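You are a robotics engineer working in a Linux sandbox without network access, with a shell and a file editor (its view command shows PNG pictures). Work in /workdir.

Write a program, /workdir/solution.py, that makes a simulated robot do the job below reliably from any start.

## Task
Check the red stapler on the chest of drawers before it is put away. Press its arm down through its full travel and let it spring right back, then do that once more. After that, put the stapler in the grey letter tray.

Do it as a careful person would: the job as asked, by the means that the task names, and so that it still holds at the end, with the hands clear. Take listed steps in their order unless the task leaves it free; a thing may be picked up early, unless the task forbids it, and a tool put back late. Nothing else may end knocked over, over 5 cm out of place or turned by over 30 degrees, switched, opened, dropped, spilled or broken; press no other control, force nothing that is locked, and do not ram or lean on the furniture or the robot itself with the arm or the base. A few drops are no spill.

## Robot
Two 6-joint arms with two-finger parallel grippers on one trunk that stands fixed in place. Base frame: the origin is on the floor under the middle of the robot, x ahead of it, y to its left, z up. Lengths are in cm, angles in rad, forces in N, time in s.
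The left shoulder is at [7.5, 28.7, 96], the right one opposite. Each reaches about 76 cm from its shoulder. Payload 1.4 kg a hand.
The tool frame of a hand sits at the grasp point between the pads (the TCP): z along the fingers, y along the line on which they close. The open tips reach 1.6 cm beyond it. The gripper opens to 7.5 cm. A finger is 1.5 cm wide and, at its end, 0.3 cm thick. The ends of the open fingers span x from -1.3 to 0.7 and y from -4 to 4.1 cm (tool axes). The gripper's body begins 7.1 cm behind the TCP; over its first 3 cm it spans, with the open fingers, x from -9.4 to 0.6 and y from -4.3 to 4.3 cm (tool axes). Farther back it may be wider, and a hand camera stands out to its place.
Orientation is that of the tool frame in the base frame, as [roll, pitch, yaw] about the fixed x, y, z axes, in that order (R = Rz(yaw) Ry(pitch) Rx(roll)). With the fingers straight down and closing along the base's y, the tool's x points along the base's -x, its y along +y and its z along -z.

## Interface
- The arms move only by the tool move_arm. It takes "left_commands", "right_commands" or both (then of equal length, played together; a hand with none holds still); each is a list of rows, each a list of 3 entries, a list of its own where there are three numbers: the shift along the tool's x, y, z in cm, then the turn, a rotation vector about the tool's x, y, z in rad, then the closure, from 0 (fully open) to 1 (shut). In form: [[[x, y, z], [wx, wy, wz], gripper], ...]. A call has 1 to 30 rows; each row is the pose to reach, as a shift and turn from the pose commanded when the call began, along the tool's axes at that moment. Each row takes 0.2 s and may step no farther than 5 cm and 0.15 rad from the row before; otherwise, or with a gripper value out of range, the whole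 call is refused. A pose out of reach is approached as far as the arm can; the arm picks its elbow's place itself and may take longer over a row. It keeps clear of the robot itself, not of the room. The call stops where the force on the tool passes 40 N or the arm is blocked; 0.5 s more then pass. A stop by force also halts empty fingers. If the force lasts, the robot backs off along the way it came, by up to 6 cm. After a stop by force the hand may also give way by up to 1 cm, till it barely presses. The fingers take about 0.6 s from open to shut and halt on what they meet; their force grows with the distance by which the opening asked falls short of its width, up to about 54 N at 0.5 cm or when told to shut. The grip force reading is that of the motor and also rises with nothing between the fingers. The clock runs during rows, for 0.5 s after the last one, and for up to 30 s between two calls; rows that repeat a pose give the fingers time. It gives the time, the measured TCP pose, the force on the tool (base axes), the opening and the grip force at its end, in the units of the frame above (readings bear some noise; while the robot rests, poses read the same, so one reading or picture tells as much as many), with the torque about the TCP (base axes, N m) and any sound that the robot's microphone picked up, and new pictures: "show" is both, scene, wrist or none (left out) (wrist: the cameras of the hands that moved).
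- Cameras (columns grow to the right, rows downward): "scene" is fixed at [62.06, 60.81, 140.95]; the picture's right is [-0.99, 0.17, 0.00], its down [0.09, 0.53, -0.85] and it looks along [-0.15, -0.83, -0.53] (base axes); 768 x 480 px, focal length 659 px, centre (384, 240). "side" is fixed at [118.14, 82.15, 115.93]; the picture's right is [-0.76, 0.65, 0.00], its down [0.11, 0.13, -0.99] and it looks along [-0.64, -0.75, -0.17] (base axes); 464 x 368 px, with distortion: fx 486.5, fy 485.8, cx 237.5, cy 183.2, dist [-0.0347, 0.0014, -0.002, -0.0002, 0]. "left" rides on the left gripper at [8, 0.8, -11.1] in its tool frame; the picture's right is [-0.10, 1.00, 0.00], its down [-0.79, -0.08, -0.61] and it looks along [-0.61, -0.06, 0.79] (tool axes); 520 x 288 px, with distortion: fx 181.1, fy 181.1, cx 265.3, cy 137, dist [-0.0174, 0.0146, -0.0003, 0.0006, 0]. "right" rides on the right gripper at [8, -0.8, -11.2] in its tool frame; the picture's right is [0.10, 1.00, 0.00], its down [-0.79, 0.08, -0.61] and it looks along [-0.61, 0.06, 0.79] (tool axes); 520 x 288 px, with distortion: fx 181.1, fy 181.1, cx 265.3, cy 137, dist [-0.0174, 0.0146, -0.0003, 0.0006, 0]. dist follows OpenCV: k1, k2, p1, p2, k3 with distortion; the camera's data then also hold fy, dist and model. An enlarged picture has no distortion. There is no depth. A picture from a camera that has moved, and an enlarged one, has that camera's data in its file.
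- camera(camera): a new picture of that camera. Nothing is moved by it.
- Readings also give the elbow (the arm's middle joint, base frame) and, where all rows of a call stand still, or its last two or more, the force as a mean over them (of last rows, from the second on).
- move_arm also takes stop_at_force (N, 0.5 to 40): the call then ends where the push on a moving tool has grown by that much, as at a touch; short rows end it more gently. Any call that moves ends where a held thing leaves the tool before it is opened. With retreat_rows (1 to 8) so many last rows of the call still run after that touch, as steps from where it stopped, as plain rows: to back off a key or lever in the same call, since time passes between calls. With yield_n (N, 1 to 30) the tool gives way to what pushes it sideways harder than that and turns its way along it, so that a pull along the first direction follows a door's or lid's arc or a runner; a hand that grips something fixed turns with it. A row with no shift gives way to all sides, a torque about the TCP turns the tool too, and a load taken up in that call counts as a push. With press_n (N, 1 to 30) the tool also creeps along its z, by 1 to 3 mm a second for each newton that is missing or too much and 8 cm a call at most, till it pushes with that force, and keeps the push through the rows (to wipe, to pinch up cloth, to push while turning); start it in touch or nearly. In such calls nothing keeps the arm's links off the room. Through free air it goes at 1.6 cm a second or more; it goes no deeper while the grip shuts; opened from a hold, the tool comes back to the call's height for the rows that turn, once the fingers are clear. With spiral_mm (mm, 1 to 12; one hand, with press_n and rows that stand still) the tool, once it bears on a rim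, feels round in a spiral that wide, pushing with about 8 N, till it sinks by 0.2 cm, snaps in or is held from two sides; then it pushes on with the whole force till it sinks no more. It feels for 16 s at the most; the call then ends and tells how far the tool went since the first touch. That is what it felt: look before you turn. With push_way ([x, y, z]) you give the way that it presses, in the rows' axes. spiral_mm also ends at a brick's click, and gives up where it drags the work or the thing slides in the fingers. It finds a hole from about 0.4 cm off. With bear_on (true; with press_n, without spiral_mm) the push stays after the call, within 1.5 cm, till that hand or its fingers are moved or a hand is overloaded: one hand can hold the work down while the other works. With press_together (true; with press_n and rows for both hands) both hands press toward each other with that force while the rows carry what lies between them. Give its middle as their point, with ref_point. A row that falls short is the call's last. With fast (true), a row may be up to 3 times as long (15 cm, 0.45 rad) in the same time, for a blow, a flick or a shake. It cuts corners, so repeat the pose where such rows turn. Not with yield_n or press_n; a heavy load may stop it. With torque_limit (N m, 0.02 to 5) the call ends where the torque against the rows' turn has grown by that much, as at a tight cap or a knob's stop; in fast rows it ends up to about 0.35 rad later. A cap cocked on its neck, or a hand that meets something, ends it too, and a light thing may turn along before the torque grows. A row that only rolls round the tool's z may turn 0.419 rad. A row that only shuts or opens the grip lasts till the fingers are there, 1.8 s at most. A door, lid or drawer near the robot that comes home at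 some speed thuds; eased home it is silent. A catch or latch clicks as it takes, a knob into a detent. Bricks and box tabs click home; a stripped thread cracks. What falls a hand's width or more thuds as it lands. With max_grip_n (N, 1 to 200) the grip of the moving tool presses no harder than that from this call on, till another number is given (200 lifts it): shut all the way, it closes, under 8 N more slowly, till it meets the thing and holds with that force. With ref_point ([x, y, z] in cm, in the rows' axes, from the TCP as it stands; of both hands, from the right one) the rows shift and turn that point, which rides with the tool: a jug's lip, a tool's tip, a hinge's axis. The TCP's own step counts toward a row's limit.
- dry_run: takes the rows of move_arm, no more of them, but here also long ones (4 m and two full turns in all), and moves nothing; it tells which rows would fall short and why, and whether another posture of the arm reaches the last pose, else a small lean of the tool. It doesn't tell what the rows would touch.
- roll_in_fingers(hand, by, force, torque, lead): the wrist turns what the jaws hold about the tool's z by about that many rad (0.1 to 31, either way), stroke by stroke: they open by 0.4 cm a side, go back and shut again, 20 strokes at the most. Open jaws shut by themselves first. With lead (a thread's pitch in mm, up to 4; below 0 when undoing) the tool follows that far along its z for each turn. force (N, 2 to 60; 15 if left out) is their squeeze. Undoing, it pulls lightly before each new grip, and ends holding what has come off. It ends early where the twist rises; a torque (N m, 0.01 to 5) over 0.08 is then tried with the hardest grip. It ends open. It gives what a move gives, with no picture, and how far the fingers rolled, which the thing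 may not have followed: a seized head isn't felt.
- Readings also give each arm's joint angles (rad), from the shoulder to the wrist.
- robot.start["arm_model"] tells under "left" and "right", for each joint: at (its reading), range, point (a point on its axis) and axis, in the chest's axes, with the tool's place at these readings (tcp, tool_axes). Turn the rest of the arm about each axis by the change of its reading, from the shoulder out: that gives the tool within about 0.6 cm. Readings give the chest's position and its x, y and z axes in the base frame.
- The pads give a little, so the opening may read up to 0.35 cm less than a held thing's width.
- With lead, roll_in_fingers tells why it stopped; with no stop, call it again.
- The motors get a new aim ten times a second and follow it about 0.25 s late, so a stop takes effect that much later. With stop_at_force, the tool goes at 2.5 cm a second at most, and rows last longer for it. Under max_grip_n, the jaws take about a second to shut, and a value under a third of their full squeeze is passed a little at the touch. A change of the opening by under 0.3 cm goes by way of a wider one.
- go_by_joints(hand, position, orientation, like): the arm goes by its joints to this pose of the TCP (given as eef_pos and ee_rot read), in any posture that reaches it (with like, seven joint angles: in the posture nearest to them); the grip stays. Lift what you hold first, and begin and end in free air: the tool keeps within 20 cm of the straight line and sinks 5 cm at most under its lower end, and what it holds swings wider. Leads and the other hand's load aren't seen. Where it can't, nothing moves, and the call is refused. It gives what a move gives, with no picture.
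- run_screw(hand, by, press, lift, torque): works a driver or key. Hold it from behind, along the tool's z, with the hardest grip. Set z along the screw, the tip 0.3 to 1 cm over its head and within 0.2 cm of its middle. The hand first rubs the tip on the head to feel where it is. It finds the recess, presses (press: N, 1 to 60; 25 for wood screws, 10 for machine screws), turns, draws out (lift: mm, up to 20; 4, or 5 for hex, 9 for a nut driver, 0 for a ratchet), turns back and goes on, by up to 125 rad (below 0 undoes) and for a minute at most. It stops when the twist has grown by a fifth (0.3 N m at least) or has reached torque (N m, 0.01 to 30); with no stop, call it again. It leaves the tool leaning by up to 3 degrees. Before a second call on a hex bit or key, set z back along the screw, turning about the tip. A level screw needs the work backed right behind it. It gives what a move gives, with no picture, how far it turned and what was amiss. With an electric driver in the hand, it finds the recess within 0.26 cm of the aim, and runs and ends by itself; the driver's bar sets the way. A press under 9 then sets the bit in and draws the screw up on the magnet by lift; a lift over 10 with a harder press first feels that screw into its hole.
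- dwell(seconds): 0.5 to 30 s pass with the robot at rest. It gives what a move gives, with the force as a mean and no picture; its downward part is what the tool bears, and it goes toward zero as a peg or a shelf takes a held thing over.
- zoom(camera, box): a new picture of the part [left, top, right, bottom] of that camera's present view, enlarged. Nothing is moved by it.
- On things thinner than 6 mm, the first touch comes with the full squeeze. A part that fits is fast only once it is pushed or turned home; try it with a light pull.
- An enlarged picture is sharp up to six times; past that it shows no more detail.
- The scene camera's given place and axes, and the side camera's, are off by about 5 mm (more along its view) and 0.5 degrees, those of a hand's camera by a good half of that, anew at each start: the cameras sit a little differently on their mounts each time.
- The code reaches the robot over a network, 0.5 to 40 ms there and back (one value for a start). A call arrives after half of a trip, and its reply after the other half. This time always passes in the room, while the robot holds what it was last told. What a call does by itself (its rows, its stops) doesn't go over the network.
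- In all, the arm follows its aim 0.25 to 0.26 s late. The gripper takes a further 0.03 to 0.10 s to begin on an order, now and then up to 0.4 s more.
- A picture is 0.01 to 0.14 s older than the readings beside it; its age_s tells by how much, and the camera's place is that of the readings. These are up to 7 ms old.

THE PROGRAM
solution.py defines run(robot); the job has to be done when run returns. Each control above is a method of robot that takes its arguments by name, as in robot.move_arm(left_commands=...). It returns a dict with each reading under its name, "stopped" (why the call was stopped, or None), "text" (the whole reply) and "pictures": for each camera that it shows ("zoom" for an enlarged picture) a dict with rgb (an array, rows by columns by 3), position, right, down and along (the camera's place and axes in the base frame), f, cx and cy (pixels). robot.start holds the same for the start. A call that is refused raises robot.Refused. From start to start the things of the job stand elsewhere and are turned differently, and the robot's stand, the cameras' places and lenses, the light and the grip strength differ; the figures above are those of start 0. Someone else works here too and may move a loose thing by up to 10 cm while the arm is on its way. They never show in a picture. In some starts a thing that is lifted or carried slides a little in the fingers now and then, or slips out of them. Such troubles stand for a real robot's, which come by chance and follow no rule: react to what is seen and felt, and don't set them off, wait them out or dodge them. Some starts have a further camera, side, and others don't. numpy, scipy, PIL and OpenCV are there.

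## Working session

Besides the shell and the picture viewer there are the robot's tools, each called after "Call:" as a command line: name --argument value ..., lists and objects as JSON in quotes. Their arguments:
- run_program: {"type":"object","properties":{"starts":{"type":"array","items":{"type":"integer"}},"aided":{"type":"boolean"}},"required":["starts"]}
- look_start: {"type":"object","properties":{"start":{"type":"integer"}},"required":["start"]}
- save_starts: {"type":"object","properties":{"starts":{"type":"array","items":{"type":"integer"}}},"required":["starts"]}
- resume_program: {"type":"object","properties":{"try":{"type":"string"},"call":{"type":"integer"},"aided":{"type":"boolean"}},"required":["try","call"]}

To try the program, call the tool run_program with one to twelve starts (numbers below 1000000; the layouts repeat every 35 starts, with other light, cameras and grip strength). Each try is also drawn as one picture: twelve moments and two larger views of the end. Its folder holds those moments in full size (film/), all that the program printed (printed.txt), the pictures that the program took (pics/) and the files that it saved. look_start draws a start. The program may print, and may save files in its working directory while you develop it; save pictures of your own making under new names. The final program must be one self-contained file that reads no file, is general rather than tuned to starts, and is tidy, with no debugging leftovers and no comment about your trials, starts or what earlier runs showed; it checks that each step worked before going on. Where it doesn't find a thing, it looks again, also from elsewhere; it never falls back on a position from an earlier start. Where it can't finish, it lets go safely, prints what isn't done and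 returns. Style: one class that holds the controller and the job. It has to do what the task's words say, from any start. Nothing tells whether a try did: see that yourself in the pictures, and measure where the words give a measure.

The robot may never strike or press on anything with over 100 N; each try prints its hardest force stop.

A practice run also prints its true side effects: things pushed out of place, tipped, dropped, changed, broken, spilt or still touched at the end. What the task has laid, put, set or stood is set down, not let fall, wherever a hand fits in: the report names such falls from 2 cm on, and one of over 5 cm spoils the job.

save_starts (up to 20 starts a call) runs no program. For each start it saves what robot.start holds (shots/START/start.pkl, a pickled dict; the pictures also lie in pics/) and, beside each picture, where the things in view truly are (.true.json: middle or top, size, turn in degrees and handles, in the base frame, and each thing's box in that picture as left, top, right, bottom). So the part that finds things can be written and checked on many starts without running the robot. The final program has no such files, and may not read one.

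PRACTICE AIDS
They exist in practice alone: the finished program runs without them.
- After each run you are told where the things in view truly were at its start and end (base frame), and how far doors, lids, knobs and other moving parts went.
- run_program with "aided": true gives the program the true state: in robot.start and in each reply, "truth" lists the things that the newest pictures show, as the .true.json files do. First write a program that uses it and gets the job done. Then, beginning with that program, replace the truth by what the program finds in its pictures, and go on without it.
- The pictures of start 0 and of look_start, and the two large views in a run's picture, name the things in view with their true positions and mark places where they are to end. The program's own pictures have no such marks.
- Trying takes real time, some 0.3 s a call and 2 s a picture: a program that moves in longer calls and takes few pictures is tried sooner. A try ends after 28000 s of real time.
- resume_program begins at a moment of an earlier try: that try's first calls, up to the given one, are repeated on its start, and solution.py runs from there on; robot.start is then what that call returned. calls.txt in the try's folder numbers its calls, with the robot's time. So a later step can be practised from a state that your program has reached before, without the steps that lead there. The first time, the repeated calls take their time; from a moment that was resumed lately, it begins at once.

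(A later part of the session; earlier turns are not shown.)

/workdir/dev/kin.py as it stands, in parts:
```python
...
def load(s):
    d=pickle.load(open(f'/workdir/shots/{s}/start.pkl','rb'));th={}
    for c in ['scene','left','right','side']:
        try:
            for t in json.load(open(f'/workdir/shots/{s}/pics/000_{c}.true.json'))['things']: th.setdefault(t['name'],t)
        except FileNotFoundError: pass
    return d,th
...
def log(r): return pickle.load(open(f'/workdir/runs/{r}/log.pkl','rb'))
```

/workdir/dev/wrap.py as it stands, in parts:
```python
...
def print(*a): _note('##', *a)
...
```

```bash
cd /workdir/dev && cat p4_job.py; cat build.sh; cat wrap.py; cat tr.sh
```

```text
# ---------------------------------------------------------------- the job

class StaplerJob:
    """Drives the left hand through the job, checking each step by sight and by feel."""

    def __init__(self, robot):
        self.robot = robot
        self.reading = robot.start
        self.cameras = [name for name in ("scene", "side") if name in robot.start["pictures"]]
        self.arm = arm_dimensions(robot.start, "left")
        self.hand_errors = np.zeros(len(HAND_DOUBT))
        self.command = self.aim = pose_in(robot.start, "left")
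        heading = yaw_of(self.aim[0] - self.arm["shoulder"])
        self.home = self.aim[0] + 3.0 * level_way(heading), tool_axes(heading, 0.2)
        self.effort = 0.0  # downward push that the command holds beyond the aim
        self.adrift = False  # after a stop, the command is only roughly known
        self.opening = FULL_OPENING
        self.stapler = self.tray = None
        self.staplers_seen, self.trays_seen = {}, {}  # by each fixed camera
        self.camera_errors = {name: np.zeros(3) for name in self.cameras}
        self.droop = 0.0  # of the stapler's arm between the last two close looks
        self.held = None  # the stapler in the tool frame, as seen when it was gripped
        self.hold = self.first_hold = None  # see hold_of
        self.picked_at = None  # tool pose of the last grip
        self.margin = 1.8  # room wanted between the fingers and the tray
        self.presses = 0

    # ------------------------------------------------------------ moving

    def measured(self):
        return as_true(self.arm, *pose_in(self.reading, "left"))

    def tip_height(self):
        place, axes = self.measured()
        return place[2] + axes[2] @ FINGERTIP

    def lag(self):
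        """How far the hand stands above its aim."""
        return self.measured()[0][2] - self.aim[0][2]

    def joints(self):
        return joint_lines(self.robot.start["arm_model"]["left"], self.reading["left_joint angles"])

    def reckon(self):
        """Work out how far the hand's readings are off in the present posture."""
        aim = as_read(self.arm, *self.aim)
        error = error_modes(self.joints(), np.zeros(3)) @ self.hand_errors
        self.arm.update(shift=error[:3], skew=turn(error[3:]))
        self.aim = as_true(self.arm, *aim)

    def play(self, steps):
        """Run through the steps (place, axes, effort); False if the robot stopped short."""
        joints, (origin, frame) = self.joints(), self.command
        commands = [bearing_down(joints, *as_read(self.arm, *pose), effort) for *pose, effort in steps]
        closure = float(1 - self.opening / FULL_OPENING)
        self.reading = self.robot.move_arm(left_commands=[
            [(frame.T @ (place - origin)).tolist(), turn_of(frame.T @ axes).tolist(), closure]
            for place, axes in commands])
        if self.reading["stopped"] or "out of reach" in self.reading["text"]:
            self.command, self.aim, self.effort = pose_in(self.reading, "left"), self.measured(), 0.0
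            self.adrift = True
            return False
        self.command, self.aim, self.effort = commands[-1], steps[-1][:2], steps[-1][2]
        self.reckon()
        return True

    def move(self, place, axes=None, effort=None, pace=1.2):
        """Ease along a straight line, kept within reach, at about pace cm or N a row."""
        (origin, frame), push = self.aim, self.effort
        swing = np.zeros(3) if axes is None else turn_of(axes @ frame.T)
        more = 0.0 if effort is None else effort - push
        rows = int(max((np.linalg.norm(place - origin) + abs(more)) / pace, np.linalg.norm(swing) / 0.06)) + 3
        legs = -(-rows // 30)
        for leg in range(legs):
            steps = []
            for share in (leg + eased(-(-rows // legs))) / legs:
                turned = turn(share * swing) @ frame
                reached = within_reach(self.arm, origin + share * (place - origin), turned)
                steps.append((reached, turned, push + share * more))
            if not self.play(steps):
                return False
        return True

    def rise(self, by, **how):
        return self.move(self.aim[0] + by * UP, **how)

    def move_over(self, place, axes):
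        return self.move(np.r_[place[:2], self.aim[0][2]], axes, pace=1.6)

    def regain_command(self):
        """In free air, give the arm an absolute command again after a stop has left it with an unknown one."""
        if self.adrift:
            with contextlib.suppress(self.robot.Refused):
                self.reading = self.robot.go_by_joints(
                    hand="left", position=self.command[0].tolist(), like=self.reading["left_joint angles"],
                    orientation=Rotation.from_matrix(self.command[1]).as_euler("xyz").tolist())
                self.adrift = False

    def travel(self, place, axes):
        """Go to a pose by way of a height at which the hand clears what stands on the chest."""
        near = np.linalg.norm((place - self.aim[0])[:2]) < 10 and np.linalg.norm(turn_of(axes @ self.aim[1].T)) < 0.6
        height = max(height_over_tray(self.aim[1]), height_over_tray(axes)) + 2.5 if near else TRAVEL_HEIGHT
        if height > self.aim[0][2] + 1:
            self.rise(height - self.aim[0][2])
        self.regain_command()
        self.move(np.r_[place[:2], max(height, place[2])], axes, pace=1.2 if near else 2.0)
        if height > place[2]:
            self.move(place, axes)

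    def line_up(self, place, axes):
        """Go to a pose and take out the level error that the soft joints leave."""
        self.regain_command()
        self.move(place, axes, pace=0.8)
        for _ in range(3):
            error = (place - self.measured()[0]) * LEVEL
            if abs(error @ across(self.stapler)) < 0.25 and np.linalg.norm(error) < 0.6:
                break
            self.move(self.aim[0] + error)

    def sink_to(self, height):
        """Lower the hand by degrees; False if something holds it up."""
        for _ in range(6):
            missing = self.measured()[0][2] - height
            if missing < 0.45 or not self.rise(-min(missing, 2.8), pace=0.6) or self.lag() > 2.6:
                break
        return self.measured()[0][2] - height < 0.9

    def set_opening(self, opening):
        self.opening = opening
        self.play([(*self.aim, self.effort)] * 4)

    def park_right_hand(self):
        """Draw the idle hand back toward its shoulder if it hangs where the left arm must pass."""
        place, axes = pose_in(self.reading, "right")
        parked = arm_dimensions(self.robot.start, "right")["shoulder"] + [16, 7, 3]
        if place[1] > parked[1] + 1.5:
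            rows = [[(share * axes.T @ (parked - place)).tolist(), [0, 0, 0], 0] for share in eased(12)]
            self.reading = self.robot.move_arm(right_commands=rows)

    # ------------------------------------------------------------ looking

    def view(self, camera):
        return make_view(self.robot.camera(camera=camera)["pictures"][camera])

    def hand_view(self):
        """The view from the hand, at its true pose, once it has settled in the play of its joints."""
        view = None
        for _ in range(6):
            self.reading = self.robot.dwell(seconds=0.5)
            before, view = view, self.view("left")
            if before and alike(before, view):
                break
        back = self.arm["skew"].T
        return dict(view, **{key: back @ view[key] for key in ("right", "down", "along")},
                    position=self.measured()[0] + back @ (view["position"] - self.reading["left_eef_pos"]))

    def close_up(self, camera, stapler):
        """An enlarged view from a fixed camera, just wide enough for the stapler."""
        picture = self.robot.start["pictures"][camera]
        half = 10.5 * picture["f"] / np.linalg.norm(middle_of(stapler) - picture["position"])
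        size = np.array(picture["rgb"].shape[1::-1])
        centre = project(picture, middle_of(stapler)).clip(half, size - half)
        box = np.r_[centre - half, centre + half].round().astype(int).tolist()
        return make_view(self.robot.zoom(camera=camera, box=box)["pictures"]["zoom"])

    def locate_stapler(self, cameras):
        """Find the stapler with these fixed cameras, or else with the hand's; False if none shows it."""
        fits = {}
        for camera in cameras:
            rough = find_stapler(self.view(camera))
            if rough:
                fits[camera] = find_stapler(self.close_up(camera, rough)) or rough
        self.staplers_seen = {camera: fit for camera, fit in fits.items() if badness(fit) < 36} or fits
        found = next(iter(self.staplers_seen.values()), None) or find_stapler(self.hand_view())
        for camera, seen in self.staplers_seen.items():
            self.camera_errors[camera] = (middle_of(seen) - middle_of(found)) * LEVEL
        self.stapler = found or self.stapler
        return found is not None

    def stapler_stayed(self):
        """Whether a fixed camera still shows the stapler where it found it."""
        for camera, known in self.staplers_seen.items():
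            fit = refit_stapler(self.close_up(camera, known), known, FROM_AFAR)
            if fit and np.linalg.norm(middle_of(fit) - middle_of(known)) < 0.8:
                return True
        return False

    def locate_tray(self, least_match=0.55):
        """Bring the tray's spot up to date; False if no camera shows it well enough."""
        views = {}
        for camera in self.cameras:
            views[camera] = self.view(camera)
            if camera in self.trays_seen and tray_unchanged(*self.trays_seen[camera], views[camera]):
                return True
        found = {}
        for camera, view in views.items():
            known = self.trays_seen[camera][0] if camera in self.trays_seen else None
            match, spot = find_tray(view, known)
            if match > least_match:
                found[camera] = (spot, view)
        if found:
            camera = next(iter(found))
            self.trays_seen, self.tray = found, found[camera][0] - self.camera_errors[camera]
        return bool(found)

    def tray_stayed(self):
        was = self.tray
        return self.locate_tray() and np.linalg.norm(np.r_[(self.tray - was)[:2], 15 * np.sin(self.tray[2] - was[2])]) < 1.0

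    def survey(self):
        """Find the stapler and the tray, with the hand out of the way; if need be, from elsewhere."""
        vantages = [self.home] + [(self.arm["shoulder"] + out * level_way(yaw) + 6 * UP, tool_axes(heading, 0.1))
                                  for out, yaw, heading in ((24, 0.1, 0.1), (40, -0.55, -0.55), (40, 0.0, -0.8))]
        if self.tray is not None:
            vantages[1:1] = [lookout_pose(self.arm, place) for place in (self.tray, self.stapler["place"])]
        for least_match in (0.6, 0.48):
            for place, axes in vantages:
                if np.linalg.norm(place - self.aim[0]) > 4:
                    self.park_right_hand()
                    self.travel(place, axes)
                if self.locate_stapler(self.cameras) and self.locate_tray(least_match):
                    return
        raise RuntimeError("the stapler and the tray could not both be found")

    def fit_from_hand(self, guess, doubt):
        view = self.hand_view()
        fits = [fit_stapler(view, outline, guess, doubt) for outline in red_outlines(view)]
        fits = [fit for fit in fits if fit["filled"] > 0.7 and fit["on_edge"] > 0.55]
        return min(fits, key=lambda fit: fit["cost"], default=None)

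    def look_closely(self, limit=1.5, doubt=0.4):
        """Correct the hand's errors by how its camera shows the stapler; False if that is farther off than the limit."""
        middle, axes = middle_of(self.stapler), self.stapler["axes"]
        modes = error_modes(self.joints(), middle - self.measured()[0])
        fit = self.fit_from_hand(stapler_at(middle, axes), doubt * np.eye(8, 6) @ modes)
        if not fit or np.linalg.norm((middle_of(fit) - middle)[:2]) > limit:
            return False
        if fit["axes"][:, 0] @ axes[:, 0] < np.cos(0.2):
            return False
        self.hand_errors = self.hand_errors + doubt * fit["change"]
        self.droop = (axes - fit["axes"])[2, 0]
        self.reckon()
        return True

    def take_bearings(self):
        """Find the things from afar, then match the hand to them from where its camera sees the whole stapler."""
        for attempt in range(5):
            self.survey()
            self.park_right_hand()
            self.opening = FULL_OPENING
            self.travel(*lookout_pose(self.arm, self.stapler["place"]))
            if attempt > 2 or not self.staplers_seen:
                self.locate_stapler([])
            if self.look_closely(limit=5.0 if self.stapler_stayed() else 1.5 + 1.5 * attempt, doubt=1.0):
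                return
        raise RuntimeError("the hand's camera does not show the stapler where the fixed cameras do")

    def travel_seen(self, pressed):
        """The most travel that these fixed cameras' views show against new ones, or None if it was hidden."""
        travels = []
        for camera, view in pressed.items():
            known = self.staplers_seen[camera]
            at_rest = refit_stapler(self.close_up(camera, known), known, FROM_AFAR)
            down = at_rest and refit_stapler(view, at_rest, ONLY_TRAVEL)
            if down:
                travels.append(down["travel"])
        return max(travels, default=None)

    def choose(self, plan):
        style, cost = plan(self.arm, self.stapler, self.tray, self.margin)
        if cost > 300:
            raise RuntimeError("the stapler stands where the hand cannot get at it")
        return style

    def hover(self, pose_of, style, height):
        """Line the hand up over the stapler by sight; False if the stapler has been moved."""
        for _ in range(3):
            place, axes = pose_of(self.stapler, style)
            self.line_up(place + height * UP, axes)
            if not self.look_closely():
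                return False
            if abs((pose_of(self.stapler, style)[0] - self.measured()[0]) @ across(self.stapler)) < 0.3:
                break
        return True

    def approach(self, plan, pose_of, height, opening):
        """Bring the hand over the stapler, starting over whenever something has been moved meanwhile."""
        for _ in range(5):
            style = self.choose(plan)
            place, axes = pose_of(self.stapler, style)
            self.travel(np.r_[place[:2], max(place[2] + height + 1.5, height_over_tray(axes) + 2.0)], axes)
            if self.look_closely() and self.tray_stayed():
                self.opening = opening
                if self.hover(pose_of, style, height) and self.tray_stayed():
                    return style
            self.take_bearings()
        raise RuntimeError("the hand could not be lined up with the stapler")

    # ------------------------------------------------------------ pressing

    def press_twice(self):
        style = None
        for _ in range(6):
            if style is None:
                style = self.approach(plan_press, press_pose, 1.6, opening=0.0)
            went_through = self.stroke(style)
            in_place = self.look_closely()
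            if in_place and self.droop > FULL_TRAVEL / 2:
                raise RuntimeError("the stapler's arm did not spring back")
            self.presses += bool(went_through)
            if not (in_place and (self.presses == 2 or self.hover(press_pose, style, 1.6))):
                self.take_bearings()
                style = None
            if self.presses == 2:
                return
        raise RuntimeError("the stapler's arm did not go through its travel")

    def stroke(self, style):
        """Press the arm down to its stop, no harder than it takes, and lift off; True if it went all the way."""
        touch, axes = press_pose(self.stapler, style)
        bottom = press_pose(self.stapler, style, FULL_TRAVEL)[0]
        correction = (self.aim[0] - self.measured()[0]) * LEVEL
        effort, heard = PRESS_TORQUE / (style[0] - HINGE[0]), False
        for step in range(8):
            height, at_stop = self.tip_height(), heard
            free = self.move(bottom + correction, axes, effort * (1 + 0.15 * step), pace=1.0)
            heard = heard or "thud" in self.reading["text"]
            stalled = step > 2 and height - self.tip_height() < 0.15
            short = self.measured()[0][2] - bottom[2]
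            if at_stop or stalled or not free or short < -2.0:
                break
        pressed = {} if heard else {name: self.close_up(name, seen) for name, seen in self.staplers_seen.items()}
        self.move(touch + correction + 3.5 * UP, axes, effort=0.0, pace=1.6)
        self.regain_command()
        travel = self.travel_seen(pressed)
        if travel is not None:
            return travel > 0.88 * FULL_TRAVEL
        return short > -2.0 if heard else stalled and -1.2 < short < 0.6

    # ------------------------------------------------------------ putting away

    def seen_in_fingers(self, held):
        """Bring the stapler's pose in the tool frame up to date, if the hand's camera shows enough of it."""
        fit = self.fit_from_hand(carried(held, *self.measured()), IN_FINGERS)
        return relative(fit, *self.measured()) if fit else held

    def feels_held(self):
        if not 2.4 < self.reading["left_grip_width"] < (5.4 if on_its_side(self.stapler) else 4.6):
            self.held = None
        return self.held is not None

    def still_held(self):
        """See whether the stapler has slid in the fingers, and feel whether it is still between them."""
        slide = hold_of(self.seen_in_fingers(self.held), self.stapler) - hold_of(self.held, self.stapler)
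        self.hold = self.first_hold + slide * np.any(np.abs(slide) > [0.12, 0.8, 0.8])
        return self.feels_held()

    def between_fingers(self):
        """Whether the stapler still shows between the open fingers, unless the tray's wall hides it."""
        view = self.hand_view()
        outside = outside_box(seen_from(self.tray, np.array([view["position"], self.stapler["place"]])), TRAY_HALF) > 0
        return outside[0] != outside[1] or red_share(view, self.stapler) > 0.5

    def grip(self):
        style = self.approach(plan_grip, grip_pose, 4.8, opening=FULL_OPENING)
        if not self.sink_to(grip_pose(self.stapler, style)[0][2]):
            self.margin += 1.0
            return False
        if not self.between_fingers():
            return False
        self.set_opening(0.0)
        place, axes = self.picked_at = self.measured()
        side = across(self.stapler)
        square = turn(np.cross(axes[:, 1], side) * np.sign(axes[:, 1] @ side)) @ axes
        held = relative(self.stapler, place - style[4] * side, square)  # the fingers centre it and turn it square
        self.hold = self.first_hold = hold_of(held, self.stapler)
        self.held = self.seen_in_fingers(held)
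        return self.feels_held()

    def comes_free(self):
        """Try a small lift, and put the stapler back if the tray comes along."""
        self.rise(self.lag() + 2.0, effort=-STAPLER_WEIGHT, pace=0.8)
        if not self.still_held():
            return False
        if self.tray_stayed():
            return True
        self.put_back()
        return False

    def lift_clear(self):
        """Raise the stapler over the tray's rim, and higher again if it slides down in the fingers."""
        for _ in range(3):
            missing = TOP + TRAY_WALL + 4.0 + self.hold[1] + 0.3 * abs(self.hold[2]) - self.aim[0][2]
            if missing < 0.8:
                break
            self.rise(missing, effort=-STAPLER_WEIGHT)
            if not self.still_held():
                return False
        return True

    def resting_pose(self):
        lean, height, ahead = self.hold
        return plan_set_down(self.arm, self.tray, lean, height, [ahead])[0][1:]

    def carry(self):
        """Bring the stapler into the tray and rest it on the floor there; False if it was lost."""
        for attempt in range(5):
            if not self.lift_clear():
                return False
            if attempt:
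                self.move_over(*self.picked_at)
                self.locate_tray(0.48)
            self.move_over(*self.resting_pose())
            if not self.still_held():
                return False
            if not self.tray_stayed():
                continue
            place, axes = self.resting_pose()
            self.move(place + 2.0 * UP, axes, pace=0.9)
            if not self.still_held():
                return False
            if self.lag() < 2.4 and self.tray_stayed() and self.rest_on(TOP + TRAY_FLOOR):
                return True
        raise RuntimeError("the stapler could not be brought down in the tray")

    def rest_on(self, level):
        """Lower the stapler till its weight is taken over; False if that was not at this level."""
        self.rise(level + self.hold[1] - self.aim[0][2], effort=0.0, pace=0.6)
        for _ in range(4):
            height = self.tip_height()
            self.rise(0.0, effort=self.effort + 0.9)
            if height - self.tip_height() < 0.35:
                break
        return self.lag() < 2.0

    def put_back(self):
        self.move_over(*self.picked_at)
        self.rest_on(TOP)

    def let_go(self):
        """Open the fingers, note where that leaves the stapler, and lift the hand clear."""
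        if self.held:
            now, lay = carried(self.held, *self.measured()), self.stapler
            swing = turn(UP * (yaw_of(now["axes"][:, 0]) - yaw_of(lay["axes"][:, 0])))
            self.stapler = stapler_at(np.r_[middle_of(now)[:2], middle_of(lay)[2] + TRAY_FLOOR], swing @ lay["axes"])
        self.set_opening(self.opening or float(np.clip(self.reading["left_grip_width"] + 2.7, 6.0, FULL_OPENING)))
        self.held = None
        self.rise(max(TOP + 13.0 - self.aim[0][2], 0.0), effort=0.0, pace=1.0)

    def lies_in_tray(self):
        ends = middle_of(self.stapler) + np.outer([-1, 1], STAPLER_HALF[0] * self.stapler["axes"][:, 0])
        return outside_box(seen_from(self.tray, ends), TRAY_HALF).max() < 0

    def seen_in_tray(self):
        """Check by sight that the stapler lies in the tray now that the hand is off it."""
        self.travel(*lookout_pose(self.arm, self.stapler["place"]))
        if not (self.look_closely(limit=2.5, doubt=1.0) and self.tray_stayed()):
            self.take_bearings()
        return self.lies_in_tray()

    def put_away(self):
        for _ in range(8):
            set_down = self.grip() and self.comes_free() and self.carry()
            self.let_go()
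            if set_down and self.seen_in_tray():
                return
            self.take_bearings()
        raise RuntimeError("the stapler could not be carried into the tray")

    def withdraw(self):
        """Put down whatever is still held, and take the hand away."""
        with contextlib.suppress(self.robot.Refused):
            if self.held and self.lift_clear():
                self.put_back()
                self.let_go()
            self.travel(*self.home)

    def run(self):
        try:
            self.take_bearings()
            self.press_twice()
            self.put_away()
            print("Done: the stapler was pressed twice and lies in the letter tray.")
        except (RuntimeError, self.robot.Refused) as problem:
            print(f"Stopped, because {problem}. Not done: {2 - self.presses} of the two presses, "
                  "and setting the stapler down in the letter tray.")
        self.withdraw()


def run(robot):
    StaplerJob(robot).run()
#!/bin/bash
cd /workdir/dev; cat p1_head.py p2_see.py p3_plan.py p4_job.py > sol.py
if [ "$1" = final ]; then cp sol.py ../solution.py; else cat sol.py wrap.py $1 > ../solution.py; fi
python3 -m py_compile ../solution.py && wc -l sol.py


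# ======== practice logging wrapper
import pickle as _pk, traceback as _tb, inspect as _insp
np.set_printoptions(precision=2, suppress=True, linewidth=200)
_run = run
_lines = []
def _note(*a): _lines.append(' '.join(str(x) for x in a))
_print = print
def print(*a): _note('##', *a)
class _Spy:
    def __init__(s, r): s._r = r; s.start = r.start; s.Refused = r.Refused; s.log = [('start', {}, r.start)]
    def __getattr__(s, name):
        def call(**kw):
            rep = getattr(s._r, name)(**kw)
            fr = _insp.currentframe().f_back; who = []; job = None
            while fr:
                if isinstance(fr.f_locals.get('self'), StaplerJob): who.append(fr.f_code.co_name); job = fr.f_locals['self']
                fr = fr.f_back
            who = [w for w in who if w not in ('play', 'move', 'run', 'view', 'g', '_fit', 'rise', 'fit_from_hand', 'hand_view', 'put_away', 'press_twice')][:2]
            s.log.append((name, dict(kw, who=who, bias=job.arm['shift'].copy(), skew=job.arm['skew'].copy(), errors=job.hand_errors.copy(), stapler=job.stapler, tray=job.tray), rep)); n = len(s.log) - 1
            tr = ''
            if rep.get('truth'):
                T = rep['truth']; T = {t['name']: t for t in (T['things'] if isinstance(T, dict) else T)}
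                if 'stapler' in T: tr = f"T{T['stapler']['centre']} y{T['stapler']['yaw']} t{T['stapler']['tilt']} z{T['stapler']['foot_top_z'][0]} a{T.get('stapler arm', {}).get('now')}"
            if name == 'dwell': pass
            elif 'left_eef_pos' in rep:
                poses = _insp.currentframe().f_back.f_locals.get('steps'); p = np.array(rep['left_eef_pos'])
                p = p - job.arm['shift']; e = p - poses[-1][0] if poses and 'left_commands' in kw else ''
                extra = [l for l in rep['text'].split('\n') if not l.startswith(('left_', 'right_', 'chest', 'time', 'left joints allow', 'right joints allow'))]
                _note(n, rep['time'], '<'.join(who), p, 'e', e, f'E{poses[-1][2]:.1f}' if poses else '', 'Fz', rep['left_wrist_force'][2], 'w', rep['left_grip_width'], tr, *(['!!', rep['stopped'], extra] if extra or rep['stopped'] else []))
            else: _note(n, name, kw.get('camera'), '<'.join(who), tr)
            return rep
        return call
_fh = StaplerJob.fit_from_hand
def _fit(self, guess, *a):
    f = _fh(self, guess, *a)
    _note('   hand', f and f"{middle_of(f)} d{middle_of(f) - middle_of(guess)} {np.degrees(turn_of(guess['axes'].T @ f['axes'])).round(1)} c{f['cost']:.0f} e{f['on_edge']:.2f} f{f['filled']:.2f} v{f['in_view']:.2f}")
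    return f
StaplerJob.fit_from_hand = _fit
_fs = find_stapler
def find_stapler(*a):
    f = _fs(*a)
    _note('   far', f and f"{f['place']} {Rotation.from_matrix(f['axes']).as_euler('xyz', degrees=True).round()} b{badness(f):.0f} c{f['cost']:.0f} e{f['on_edge']:.2f} f{f['filled']:.2f} v{f['in_view']:.2f}")
    return f
_ev = []
def _spy(name, show):
    f = getattr(StaplerJob, name)
    def g(self, *a, **k):
        r = f(self, *a, **k); t = show(self, r, *a)
        if name not in ('locate_tray', 'locate_stapler', 'sink_to', 'tray_stayed') or not r: _note('   >', name, r, t)
        if r is not None and np.ndim(r) == 0 and not r: _ev.append(f"{name}@{len(self.robot.log) - 1}")
        return r
    setattr(StaplerJob, name, g)
_spy('choose', lambda s, r, *a: '')
_spy('stroke', lambda s, r, *a: _ev.append('P') or '')
_spy('tray_stayed', lambda s, r: s.tray)
_spy('look_closely', lambda s, r: f"{s.arm['shift']} {np.degrees(turn_of(s.arm['skew'])).round(1)}")
_spy('stapler_stayed', lambda s, r: '')
def _h(s, r):
    e = r and f"h{s.hold[1]:.1f}/{np.degrees(s.hold[0]):.0f}"
    if e and e not in _ev: _ev.append(e)
    return r and s.hold
_spy('still_held', _h)
_spy('sink_to', lambda s, r, *a: '')
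_spy('locate_tray', lambda s, r, *a: '')
_spy('locate_stapler', lambda s, r, *a: '')
_spy('rest_on', lambda s, r, *a: '')
_spy('grip', lambda s, r, *a: '')
_spy('lies_in_tray', lambda s, r: seen_from(s.tray, s.stapler['place']))
_al = alike
def alike(a, b):
    r = _al(a, b)
    if not r: _note('   unsteady'); _ev.append('~')
    return r
_rs = red_share
def red_share(*a):
    r = _rs(*a)
    if _insp.currentframe().f_back.f_code.co_name != 'fit_stapler': _note('   red_share', round(r, 2)); _ev.append(f'r{r:.2f}')
    return r
_ft = find_tray
def find_tray(*a):
    f = _ft(*a); _note('   tray', round(f[0], 2), f[1]); return f
def run(robot):
    spy = _Spy(robot)
    try: _run(spy)
    except Exception: print('CRASH', _tb.format_exc())
    finally:
        _pk.dump(spy.log, open('log.pkl', 'wb')); open('trace.txt', 'w').write('\n'.join(_lines) + '\n')
        _print([l for l in _lines if l.startswith('##')][-1][:300].replace(': the stapler was pressed twice and lies in the letter tray.', ''), *_ev, *[f'STOP@{n}' for n, l in enumerate(spy.log) if l[2].get('stopped') or 'out of reach' in l[2].get('text', '')])
#!/bin/bash
# tr.sh run first last
awk -v a=$2 -v b=$3 '{ if ($1 ~ /^[0-9]+$/ && substr($0,1,1)!=" ") n=$1; if (n>=a && n<=b) print }' /workdir/runs/$1/trace.txt | grep -vE "^[0-9]+ (zoom|camera)" | sed "s/!! None \['stops so far: [0-9]*'\]//; s/the commanded pose is now.*//" | cut -c1-${4:-230}
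```

```bash
cd /workdir/dev && ./build.sh && ls /workdir/runs | tail -5
```

```text
1104 sol.py
025_start3
026_start35
026_start36
026_start40
026_start59
```

Call:
run_program --starts '[59,2,4,6,11,14,15,16,22,33]' --aided true

```text
start 59: the program ran to its end; ended at 112 s after 109 calls; force stops 0; side effects: none; picture: runs/027_start59/film.png
truly, at the start (base frame, cm): stapler arm middle [65.0, 7.2, 84.1], turned to -0.0 degrees (shut 0.0, open 9.0); stapler middle [65.1, 7.1, 81.6], turned 142.0 degrees; tray top [55.6, -14.8, 80.4], turned -126.0 degrees; letter tray middle [55.6, -14.8, 83.2], turned -126.0 degrees
truly, at the end (base frame, cm): stapler arm middle [49.2, -11.9, 84.5], turned to -0.0 degrees (shut 0.0, open 9.0); stapler middle [49.4, -12.0, 82.0], turned 142.0 degrees; tray top [55.6, -14.9, 80.4], turned -126.0 degrees; letter tray middle [55.6, -14.9, 83.2], turned -126.0 degrees; cream paper creaser middle [70.9, 9.6, 80.3], turned 138.0 degrees
truly, parts that move: stapler arm turns from 0 (shut) to 9 (open) degrees: -0 at the start, -0 to 9 on the way, -0 at the end; top chest drawer slides from 0 (shut) to 343 (open) mm: 0 at the start, 0 to 0 on the way, 0 at the end; dial turns from 0 (shut) to 355 (open) degrees: 0 at the start, 0 to 0 on the way, 0 at the end; second chest drawer slides from 0 (shut) to 343 (open) mm: 0 at the start, 0 to 0 on the way, 0 at the end
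## Done P P r0.92 h3.4/43

start 2: the program ran to its end; ended at 103 s after 106 calls; force stops 0; side effects: none; picture: runs/027_start2/film.png
truly, at the start (base frame, cm): stapler arm middle [55.8, 3.4, 84.1], turned to -0.0 degrees (shut 0.0, open 9.0); stapler middle [55.7, 3.5, 81.6], turned -41.0 degrees; tray top [46.7, -12.7, 80.4], turned -135.0 degrees; letter tray middle [46.7, -12.7, 83.2], turned -135.0 degrees; cream paper creaser middle [62.2, 15.1, 80.3], turned 138.0 degrees
truly, at the end (base frame, cm): stapler arm middle [46.5, -14.6, 84.5], turned to -0.0 degrees (shut 0.0, open 9.0); stapler middle [46.5, -14.4, 82.0], turned -62.0 degrees; tray top [46.8, -12.8, 80.4], turned -135.0 degrees; letter tray middle [46.8, -12.8, 83.2], turned -135.0 degrees; cream paper creaser middle [62.2, 15.1, 80.3], turned 138.0 degrees
truly, parts that move: stapler arm turns from 0 (shut) to 9 (open) degrees: -0 at the start, -0 to 9 on the way, -0 at the end; dial turns from 0 (shut) to 355 (open) degrees: 0 at the start, 0 to 0 on the way, 0 at the end; top chest drawer slides from 0 (shut) to 343 (open) mm: 0 at the start, 0 to 0 on the way, 0 at the end; second chest drawer slides from 0 (shut) to 343 (open) mm: 0 at the start, 0 to 0 on the way, 0 at the end
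## Done P P r0.94 h3.9/43

start 4: the program ran to its end; ended at 119 s after 109 calls; force stops 0; side effects: none; picture: runs/027_start4/film.png
truly, at the start (base frame, cm): stapler arm middle [64.4, 0.0, 84.1], turned to -0.0 degrees (shut 0.0, open 9.0); stapler middle [64.5, -0.1, 81.6], turned 135.0 degrees; tray top [48.0, -9.1, 80.4], turned -138.0 degrees; letter tray middle [48.0, -9.1, 83.2], turned -138.0 degrees; cream paper creaser middle [62.7, 15.6, 80.3], turned 138.0 degrees
truly, at the end (base frame, cm): stapler arm middle [52.4, -9.5, 84.5], turned to -0.0 degrees (shut 0.0, open 9.0); stapler middle [52.5, -9.5, 82.0], turned 164.0 degrees; tray top [48.1, -9.1, 80.4], turned -138.0 degrees; letter tray middle [48.1, -9.1, 83.2], turned -138.0 degrees; cream paper creaser middle [62.7, 15.6, 80.3], turned 138.0 degrees
truly, parts that move: stapler arm turns from 0 (shut) to 9 (open) degrees: -0 at the start, -0 to 9 on the way, -0 at the end; dial turns from 0 (shut) to 355 (open) degrees: 0 at the start, 0 to 0 on the way, 0 at the end; top chest drawer slides from 0 (shut) to 343 (open) mm: 0 at the start, 0 to 0 on the way, 0 at the end; second chest drawer slides from 0 (shut) to 343 (open) mm: 0 at the start, 0 to 0 on the way, 0 at the end
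## Done P P r0.67 h4.0/52 STOP@31

start 6: the program ran to its end; ended at 105 s after 105 calls; force stops 0; side effects: none; picture: runs/027_start6/film.png
truly, at the start (base frame, cm): stapler arm middle [65.0, 4.7, 84.1], turned to -0.0 degrees (shut 0.0, open 9.0); stapler middle [64.8, 4.7, 81.6], turned -28.0 degrees; tray top [54.6, -13.2, 80.4], turned -141.0 degrees; letter tray middle [54.6, -13.2, 83.2], turned -141.0 degrees
truly, at the end (base frame, cm): stapler arm middle [52.6, -15.6, 84.5], turned to -0.0 degrees (shut 0.0, open 9.0); stapler middle [52.5, -15.5, 82.0], turned -45.0 degrees; tray top [54.6, -13.2, 80.4], turned -141.0 degrees; letter tray middle [54.6, -13.2, 83.2], turned -141.0 degrees
truly, parts that move: stapler arm turns from 0 (shut) to 9 (open) degrees: -0 at the start, -0 to 9 on the way, -0 at the end; top chest drawer slides from 0 (shut) to 343 (open) mm: 0 at the start, 0 to 0 on the way, 0 at the end; dial turns from 0 (shut) to 355 (open) degrees: 0 at the start, 0 to 0 on the way, 0 at the end; second chest drawer slides from 0 (shut) to 343 (open) mm: 0 at the start, 0 to 0 on the way, 0 at the end
## Done P P r0.97 h4.2/52

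start 11: the program ran to its end; ended at 135 s after 117 calls; force stops 0; side effects: none; picture: runs/027_start11/film.png
truly, at the start (base frame, cm): stapler arm middle [66.3, 0.2, 84.1], turned to -0.0 degrees (shut 0.0, open 9.0); stapler middle [66.4, 0.2, 81.6], turned 174.0 degrees; tray top [51.8, -14.6, 80.4], turned -135.0 degrees; letter tray middle [51.8, -14.6, 83.2], turned -135.0 degrees
truly, at the end (base frame, cm): stapler arm middle [49.9, -14.7, 84.5], turned to -0.0 degrees (shut 0.0, open 9.0); stapler middle [50.0, -14.8, 82.0], turned 103.0 degrees; tray top [51.8, -14.6, 80.4], turned -135.0 degrees; letter tray middle [51.8, -14.6, 83.2], turned -135.0 degrees
truly, parts that move: stapler arm turns from 0 (shut) to 9 (open) degrees: -0 at the start, -0 to 9 on the way, -0 at the end; top chest drawer slides from 0 (shut) to 343 (open) mm: 0 at the start, 0 to 0 on the way, 0 at the end; dial turns from 0 (shut) to 355 (open) degrees: 0 at the start, 0 to 0 on the way, 0 at the end; second chest drawer slides from 0 (shut) to 343 (open) mm: 0 at the start, 0 to 0 on the way, 0 at the end
## Done P P r0.98 h4.0/53

start 14: the program ran to its end; ended at 106 s after 107 calls; force stops 0; side effects: none; picture: runs/027_start14/film.png
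truly, at the start (base frame, cm): stapler arm middle [58.7, 7.7, 84.1], turned to -0.0 degrees (shut 0.0, open 9.0); stapler middle [58.8, 7.6, 81.6], turned 127.0 degrees; tray top [55.5, -13.2, 80.4], turned 44.0 degrees; letter tray middle [55.5, -13.2, 83.2], turned 44.0 degrees; cream paper creaser middle [65.8, 11.6, 80.3], turned 138.0 degrees
truly, at the end (base frame, cm): stapler arm middle [53.2, -9.0, 84.5], turned to -0.0 degrees (shut 0.0, open 9.0); stapler middle [53.3, -9.0, 82.0], turned 139.0 degrees; tray top [55.7, -13.4, 80.4], turned 44.0 degrees; letter tray middle [55.7, -13.4, 83.2], turned 44.0 degrees; cream paper creaser middle [65.8, 11.6, 80.3], turned 138.0 degrees; index card middle [70.1, 23.5, 80.1], turned -133.0 degrees
truly, parts that move: stapler arm turns from 0 (shut) to 9 (open) degrees: -0 at the start, -0 to 9 on the way, -0 at the end; top chest drawer slides from 0 (shut) to 343 (open) mm: 0 at the start, 0 to 0 on the way, 0 at the end; dial turns from 0 (shut) to 355 (open) degrees: 0 at the start, 0 to 0 on the way, 0 at the end; second chest drawer slides from 0 (shut) to 343 (open) mm: 0 at the start, 0 to 0 on the way, 0 at the end
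## Done P P r0.91 h3.1/37

start 15: the program ran to its end; ended at 108 s after 112 calls; force stops 0; side effects: none; picture: runs/027_start15/film.png
truly, at the start (base frame, cm): stapler arm middle [58.0, 4.6, 84.1], turned to -0.0 degrees (shut 0.0, open 9.0); stapler middle [57.9, 4.6, 81.6], turned -15.0 degrees; tray top [50.8, -15.7, 80.4], turned -135.0 degrees; letter tray middle [50.8, -15.7, 83.2], turned -135.0 degrees
truly, at the end (base frame, cm): stapler arm middle [47.2, -10.1, 84.5], turned to -0.0 degrees (shut 0.0, open 9.0); stapler middle [47.1, -10.0, 82.0], turned -45.0 degrees; tray top [51.0, -15.9, 80.4], turned -135.0 degrees; letter tray middle [51.0, -15.9, 83.2], turned -135.0 degrees; cream paper creaser middle [66.2, 12.0, 80.3], turned 138.0 degrees
truly, parts that move: stapler arm turns from 0 (shut) to 9 (open) degrees: -0 at the start, -0 to 9 on the way, -0 at the end; top chest drawer slides from 0 (shut) to 343 (open) mm: 0 at the start, 0 to 0 on the way, 0 at the end; dial turns from 0 (shut) to 355 (open) degrees: 0 at the start, 0 to 0 on the way, 0 at the end; second chest drawer slides from 0 (shut) to 343 (open) mm: 0 at the start, 0 to 0 on the way, 0 at the end
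## Done P P r0.91 h4.1/31

start 16: the program ran to its end; ended at 111 s after 110 calls; force stops 0; side effects: none; picture: runs/027_start16/film.png
truly, at the start (base frame, cm): stapler arm middle [58.2, 2.9, 84.1], turned to -0.0 degrees (shut 0.0, open 9.0); stapler middle [58.3, 2.8, 81.6], turned 130.0 degrees; tray top [55.4, -18.2, 80.4], turned -135.0 degrees; letter tray middle [55.4, -18.2, 83.2], turned -135.0 degrees
truly, at the end (base frame, cm): stapler arm middle [52.2, -14.7, 84.5], turned to -0.0 degrees (shut 0.0, open 9.0); stapler middle [52.3, -14.8, 82.0], turned 137.0 degrees; tray top [55.4, -18.2, 80.4], turned -135.0 degrees; letter tray middle [55.4, -18.2, 83.2], turned -135.0 degrees
truly, parts that move: stapler arm turns from 0 (shut) to 9 (open) degrees: -0 at the start, -0 to 9 on the way, -0 at the end; top chest drawer slides from 0 (shut) to 343 (open) mm: 0 at the start, 0 to 0 on the way, 0 at the end; dial turns from 0 (shut) to 355 (open) degrees: 0 at the start, 0 to 0 on the way, 0 at the end; second chest drawer slides from 0 (shut) to 343 (open) mm: 0 at the start, 0 to 0 on the way, 0 at the end
## Done ~ P P r0.80 h3.2/40

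start 22: the program ran to its end; ended at 121 s after 107 calls; force stops 0; side effects: none; picture: runs/027_start22/film.png
truly, at the start (base frame, cm): stapler arm middle [69.1, 1.8, 84.1], turned to -0.0 degrees (shut 0.0, open 9.0); stapler middle [69.2, 1.8, 81.6], turned 158.0 degrees; tray top [57.8, -15.4, 80.4], turned -135.0 degrees; letter tray middle [57.8, -15.4, 83.2], turned -135.0 degrees
truly, at the end (base frame, cm): stapler arm middle [56.0, -7.3, 84.5], turned to -0.0 degrees (shut 0.0, open 9.0); stapler middle [56.1, -7.4, 82.0], turned 135.0 degrees; tray top [57.9, -15.5, 80.4], turned -135.0 degrees; letter tray middle [57.9, -15.5, 83.2], turned -135.0 degrees
truly, parts that move: stapler arm turns from 0 (shut) to 9 (open) degrees: -0 at the start, -0 to 9 on the way, -0 at the end; top chest drawer slides from 0 (shut) to 343 (open) mm: 0 at the start, 0 to 0 on the way, 0 at the end; dial turns from 0 (shut) to 355 (open) degrees: 0 at the start, 0 to 0 on the way, 0 at the end; second chest drawer slides from 0 (shut) to 343 (open) mm: 0 at the start, 0 to 0 on the way, 0 at the end
## Done P P r0.85 h3.9/52

start 33: the program ran to its end; ended at 114 s after 107 calls; force stops 0; side effects: none; picture: runs/027_start33/film.png
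truly, at the start (base frame, cm): stapler arm middle [67.8, 7.7, 84.1], turned to -0.0 degrees (shut 0.0, open 9.0); stapler middle [67.7, 7.8, 81.6], turned -52.0 degrees; tray top [54.0, -8.1, 80.4], turned -123.0 degrees; letter tray middle [54.0, -8.1, 83.2], turned -123.0 degrees
truly, at the end (base frame, cm): stapler arm middle [57.8, -10.7, 84.5], turned to -0.0 degrees (shut 0.0, open 9.0); stapler middle [57.7, -10.6, 82.0], turned -43.0 degrees; tray top [54.0, -8.2, 80.4], turned -123.0 degrees; letter tray middle [54.0, -8.2, 83.2], turned -123.0 degrees
truly, parts that move: stapler arm turns from 0 (shut) to 9 (open) degrees: -0 at the start, -0 to 9 on the way, -0 at the end; dial turns from 0 (shut) to 355 (open) degrees: 0 at the start, 0 to 0 on the way, 0 at the end; top chest drawer slides from 0 (shut) to 343 (open) mm: 0 at the start, 0 to 0 on the way, 0 at the end; second chest drawer slides from 0 (shut) to 343 (open) mm: 0 at the start, 0 to 0 on the way, 0 at the end
## Done P P r0.90 h3.5/49
```

```bash
cd /workdir/dev && cat kin.py | head -40; cat > ttm.py <<'E'
import sys, pickle, numpy as np, glob
for run in sys.argv[1:]:
    for d in sorted(glob.glob(f'/workdir/runs/{run}*')):
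        L = pickle.load(open(d + '/log.pkl', 'rb'))
        last = {}
        out = []
        for n, (name, kw, rep) in enumerate(L):
            T = rep.get('truth')
            if not T: continue
            T = {t['name']: t for t in (T['things'] if isinstance(T, dict) else T)}
            for k in T:
                if k in ('stapler', 'stapler arm', 'tray'): continue
                if 'centre' not in T[k]: continue
                c = np.array(T[k]['centre'])
                if k in last and np.linalg.norm(c - last[k]) > 0.05: out.append(f"{n}:{k}:{kw.get('who')}:{(c-last[k]).round(2)}")
                last[k] = c
        print(d.split('/')[-1], *out, sep='\n   ')
E
python3 ttm.py 027
```

```text
import numpy as np, pickle, json
from scipy.spatial.transform import Rotation as Rot
def rotm(axis,a):
    x,y,z=axis; K=np.array([[0,-z,y],[z,0,-x],[-y,x,0]])
    return np.eye(3)+np.sin(a)*K+(1-np.cos(a))*K@K
class Arm:
    def __init__(s,start,hand):
        m=start['arm_model'][hand]
        s.idx=[i for i in range(7) if np.linalg.norm(m['axis'][i])>.5]
        C=np.array(start['chest axes']).T; c=np.array(start['chest position'])
        s.q0=np.array(m['at'])[s.idx]; s.lim=np.array(m['range'])[s.idx]
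        s.pt=np.array(m['point'])[s.idx]@C.T+c
        ax=np.array(m['axis'])[s.idx]@C.T; s.ax=ax/np.linalg.norm(ax,axis=1)[:,None]
        s.p0=C@np.array(m['tcp'])+c; s.R0=Rot.from_matrix(C@np.array(m['tool_axes']).T).as_matrix()
    def fk(s,q):
        R=np.eye(3);t=np.zeros(3);P=[];A=[]
        for i in range(6):
            P.append(R@s.pt[i]+t);A.append(R@s.ax[i])
            Ri=rotm(s.ax[i],q[i]-s.q0[i]); t=t+R@(s.pt[i]-Ri@s.pt[i]); R=R@Ri
        p=R@s.p0+t;P=np.array(P);A=np.array(A)
        J=np.vstack([np.cross(A,p-P).T,A.T])
        return p,R@s.R0,J,P
    def ik(s,p,R,q=None):
        q=np.array([.4,.9,2.2,.6,1.57,0.]) if q is None else q.copy()
        W=np.array([1,1,1,20,20,20])
        for it in range(60):
            pp,RR,J,_=s.fk(q)
            e=np.r_[p-pp,Rot.from_matrix(R@RR.T).as_rotvec()]*W
            if np.linalg.norm(e)<.02: return q,True
            J=J*W[:,None]
            dq=np.linalg.solve(J.T@J+.3*np.eye(6),J.T@e)
            q=np.clip(q+dq*min(1,.4/np.abs(dq).max()),s.lim[:,0],s.lim[:,1])
        return q,False
def toolR(head,tilt):
    d=np.array([np.cos(head),np.sin(head),0]);u=np.array([0,0,1.])
    z=d*np.sin(tilt)-u*np.cos(tilt); y=np.cross(u,d); return np.c_[np.cross(y,z),y,z]
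def load(s):
    d=pickle.load(open(f'/workdir/shots/{s}/start.pkl','rb'));th={}
    for c in ['scene','left','right','side']:
        try:
027_start11
027_start14
   96:letter tray:['rest_on', 'carry']:[ 0.2 -0.2  0. ]
027_start15
   100:letter tray:['rest_on', 'carry']:[ 0.1 -0.1  0. ]
   101:letter tray:['rest_on', 'carry']:[ 0.1 -0.1  0. ]
027_start16
027_start2
   95:letter tray:['rest_on', 'carry']:[ 0.1 -0.1  0. ]
027_start22
   96:letter tray:['rest_on', 'carry']:[ 0.1 -0.1  0. ]
027_start33
   96:letter tray:['rest_on', 'carry']:[ 0.  -0.1  0. ]
027_start4
   99:letter tray:['rest_on', 'carry']:[0.1 0.  0. ]
027_start59
   98:letter tray:['rest_on', 'carry']:[ 0.  -0.1  0. ]
027_start6
```

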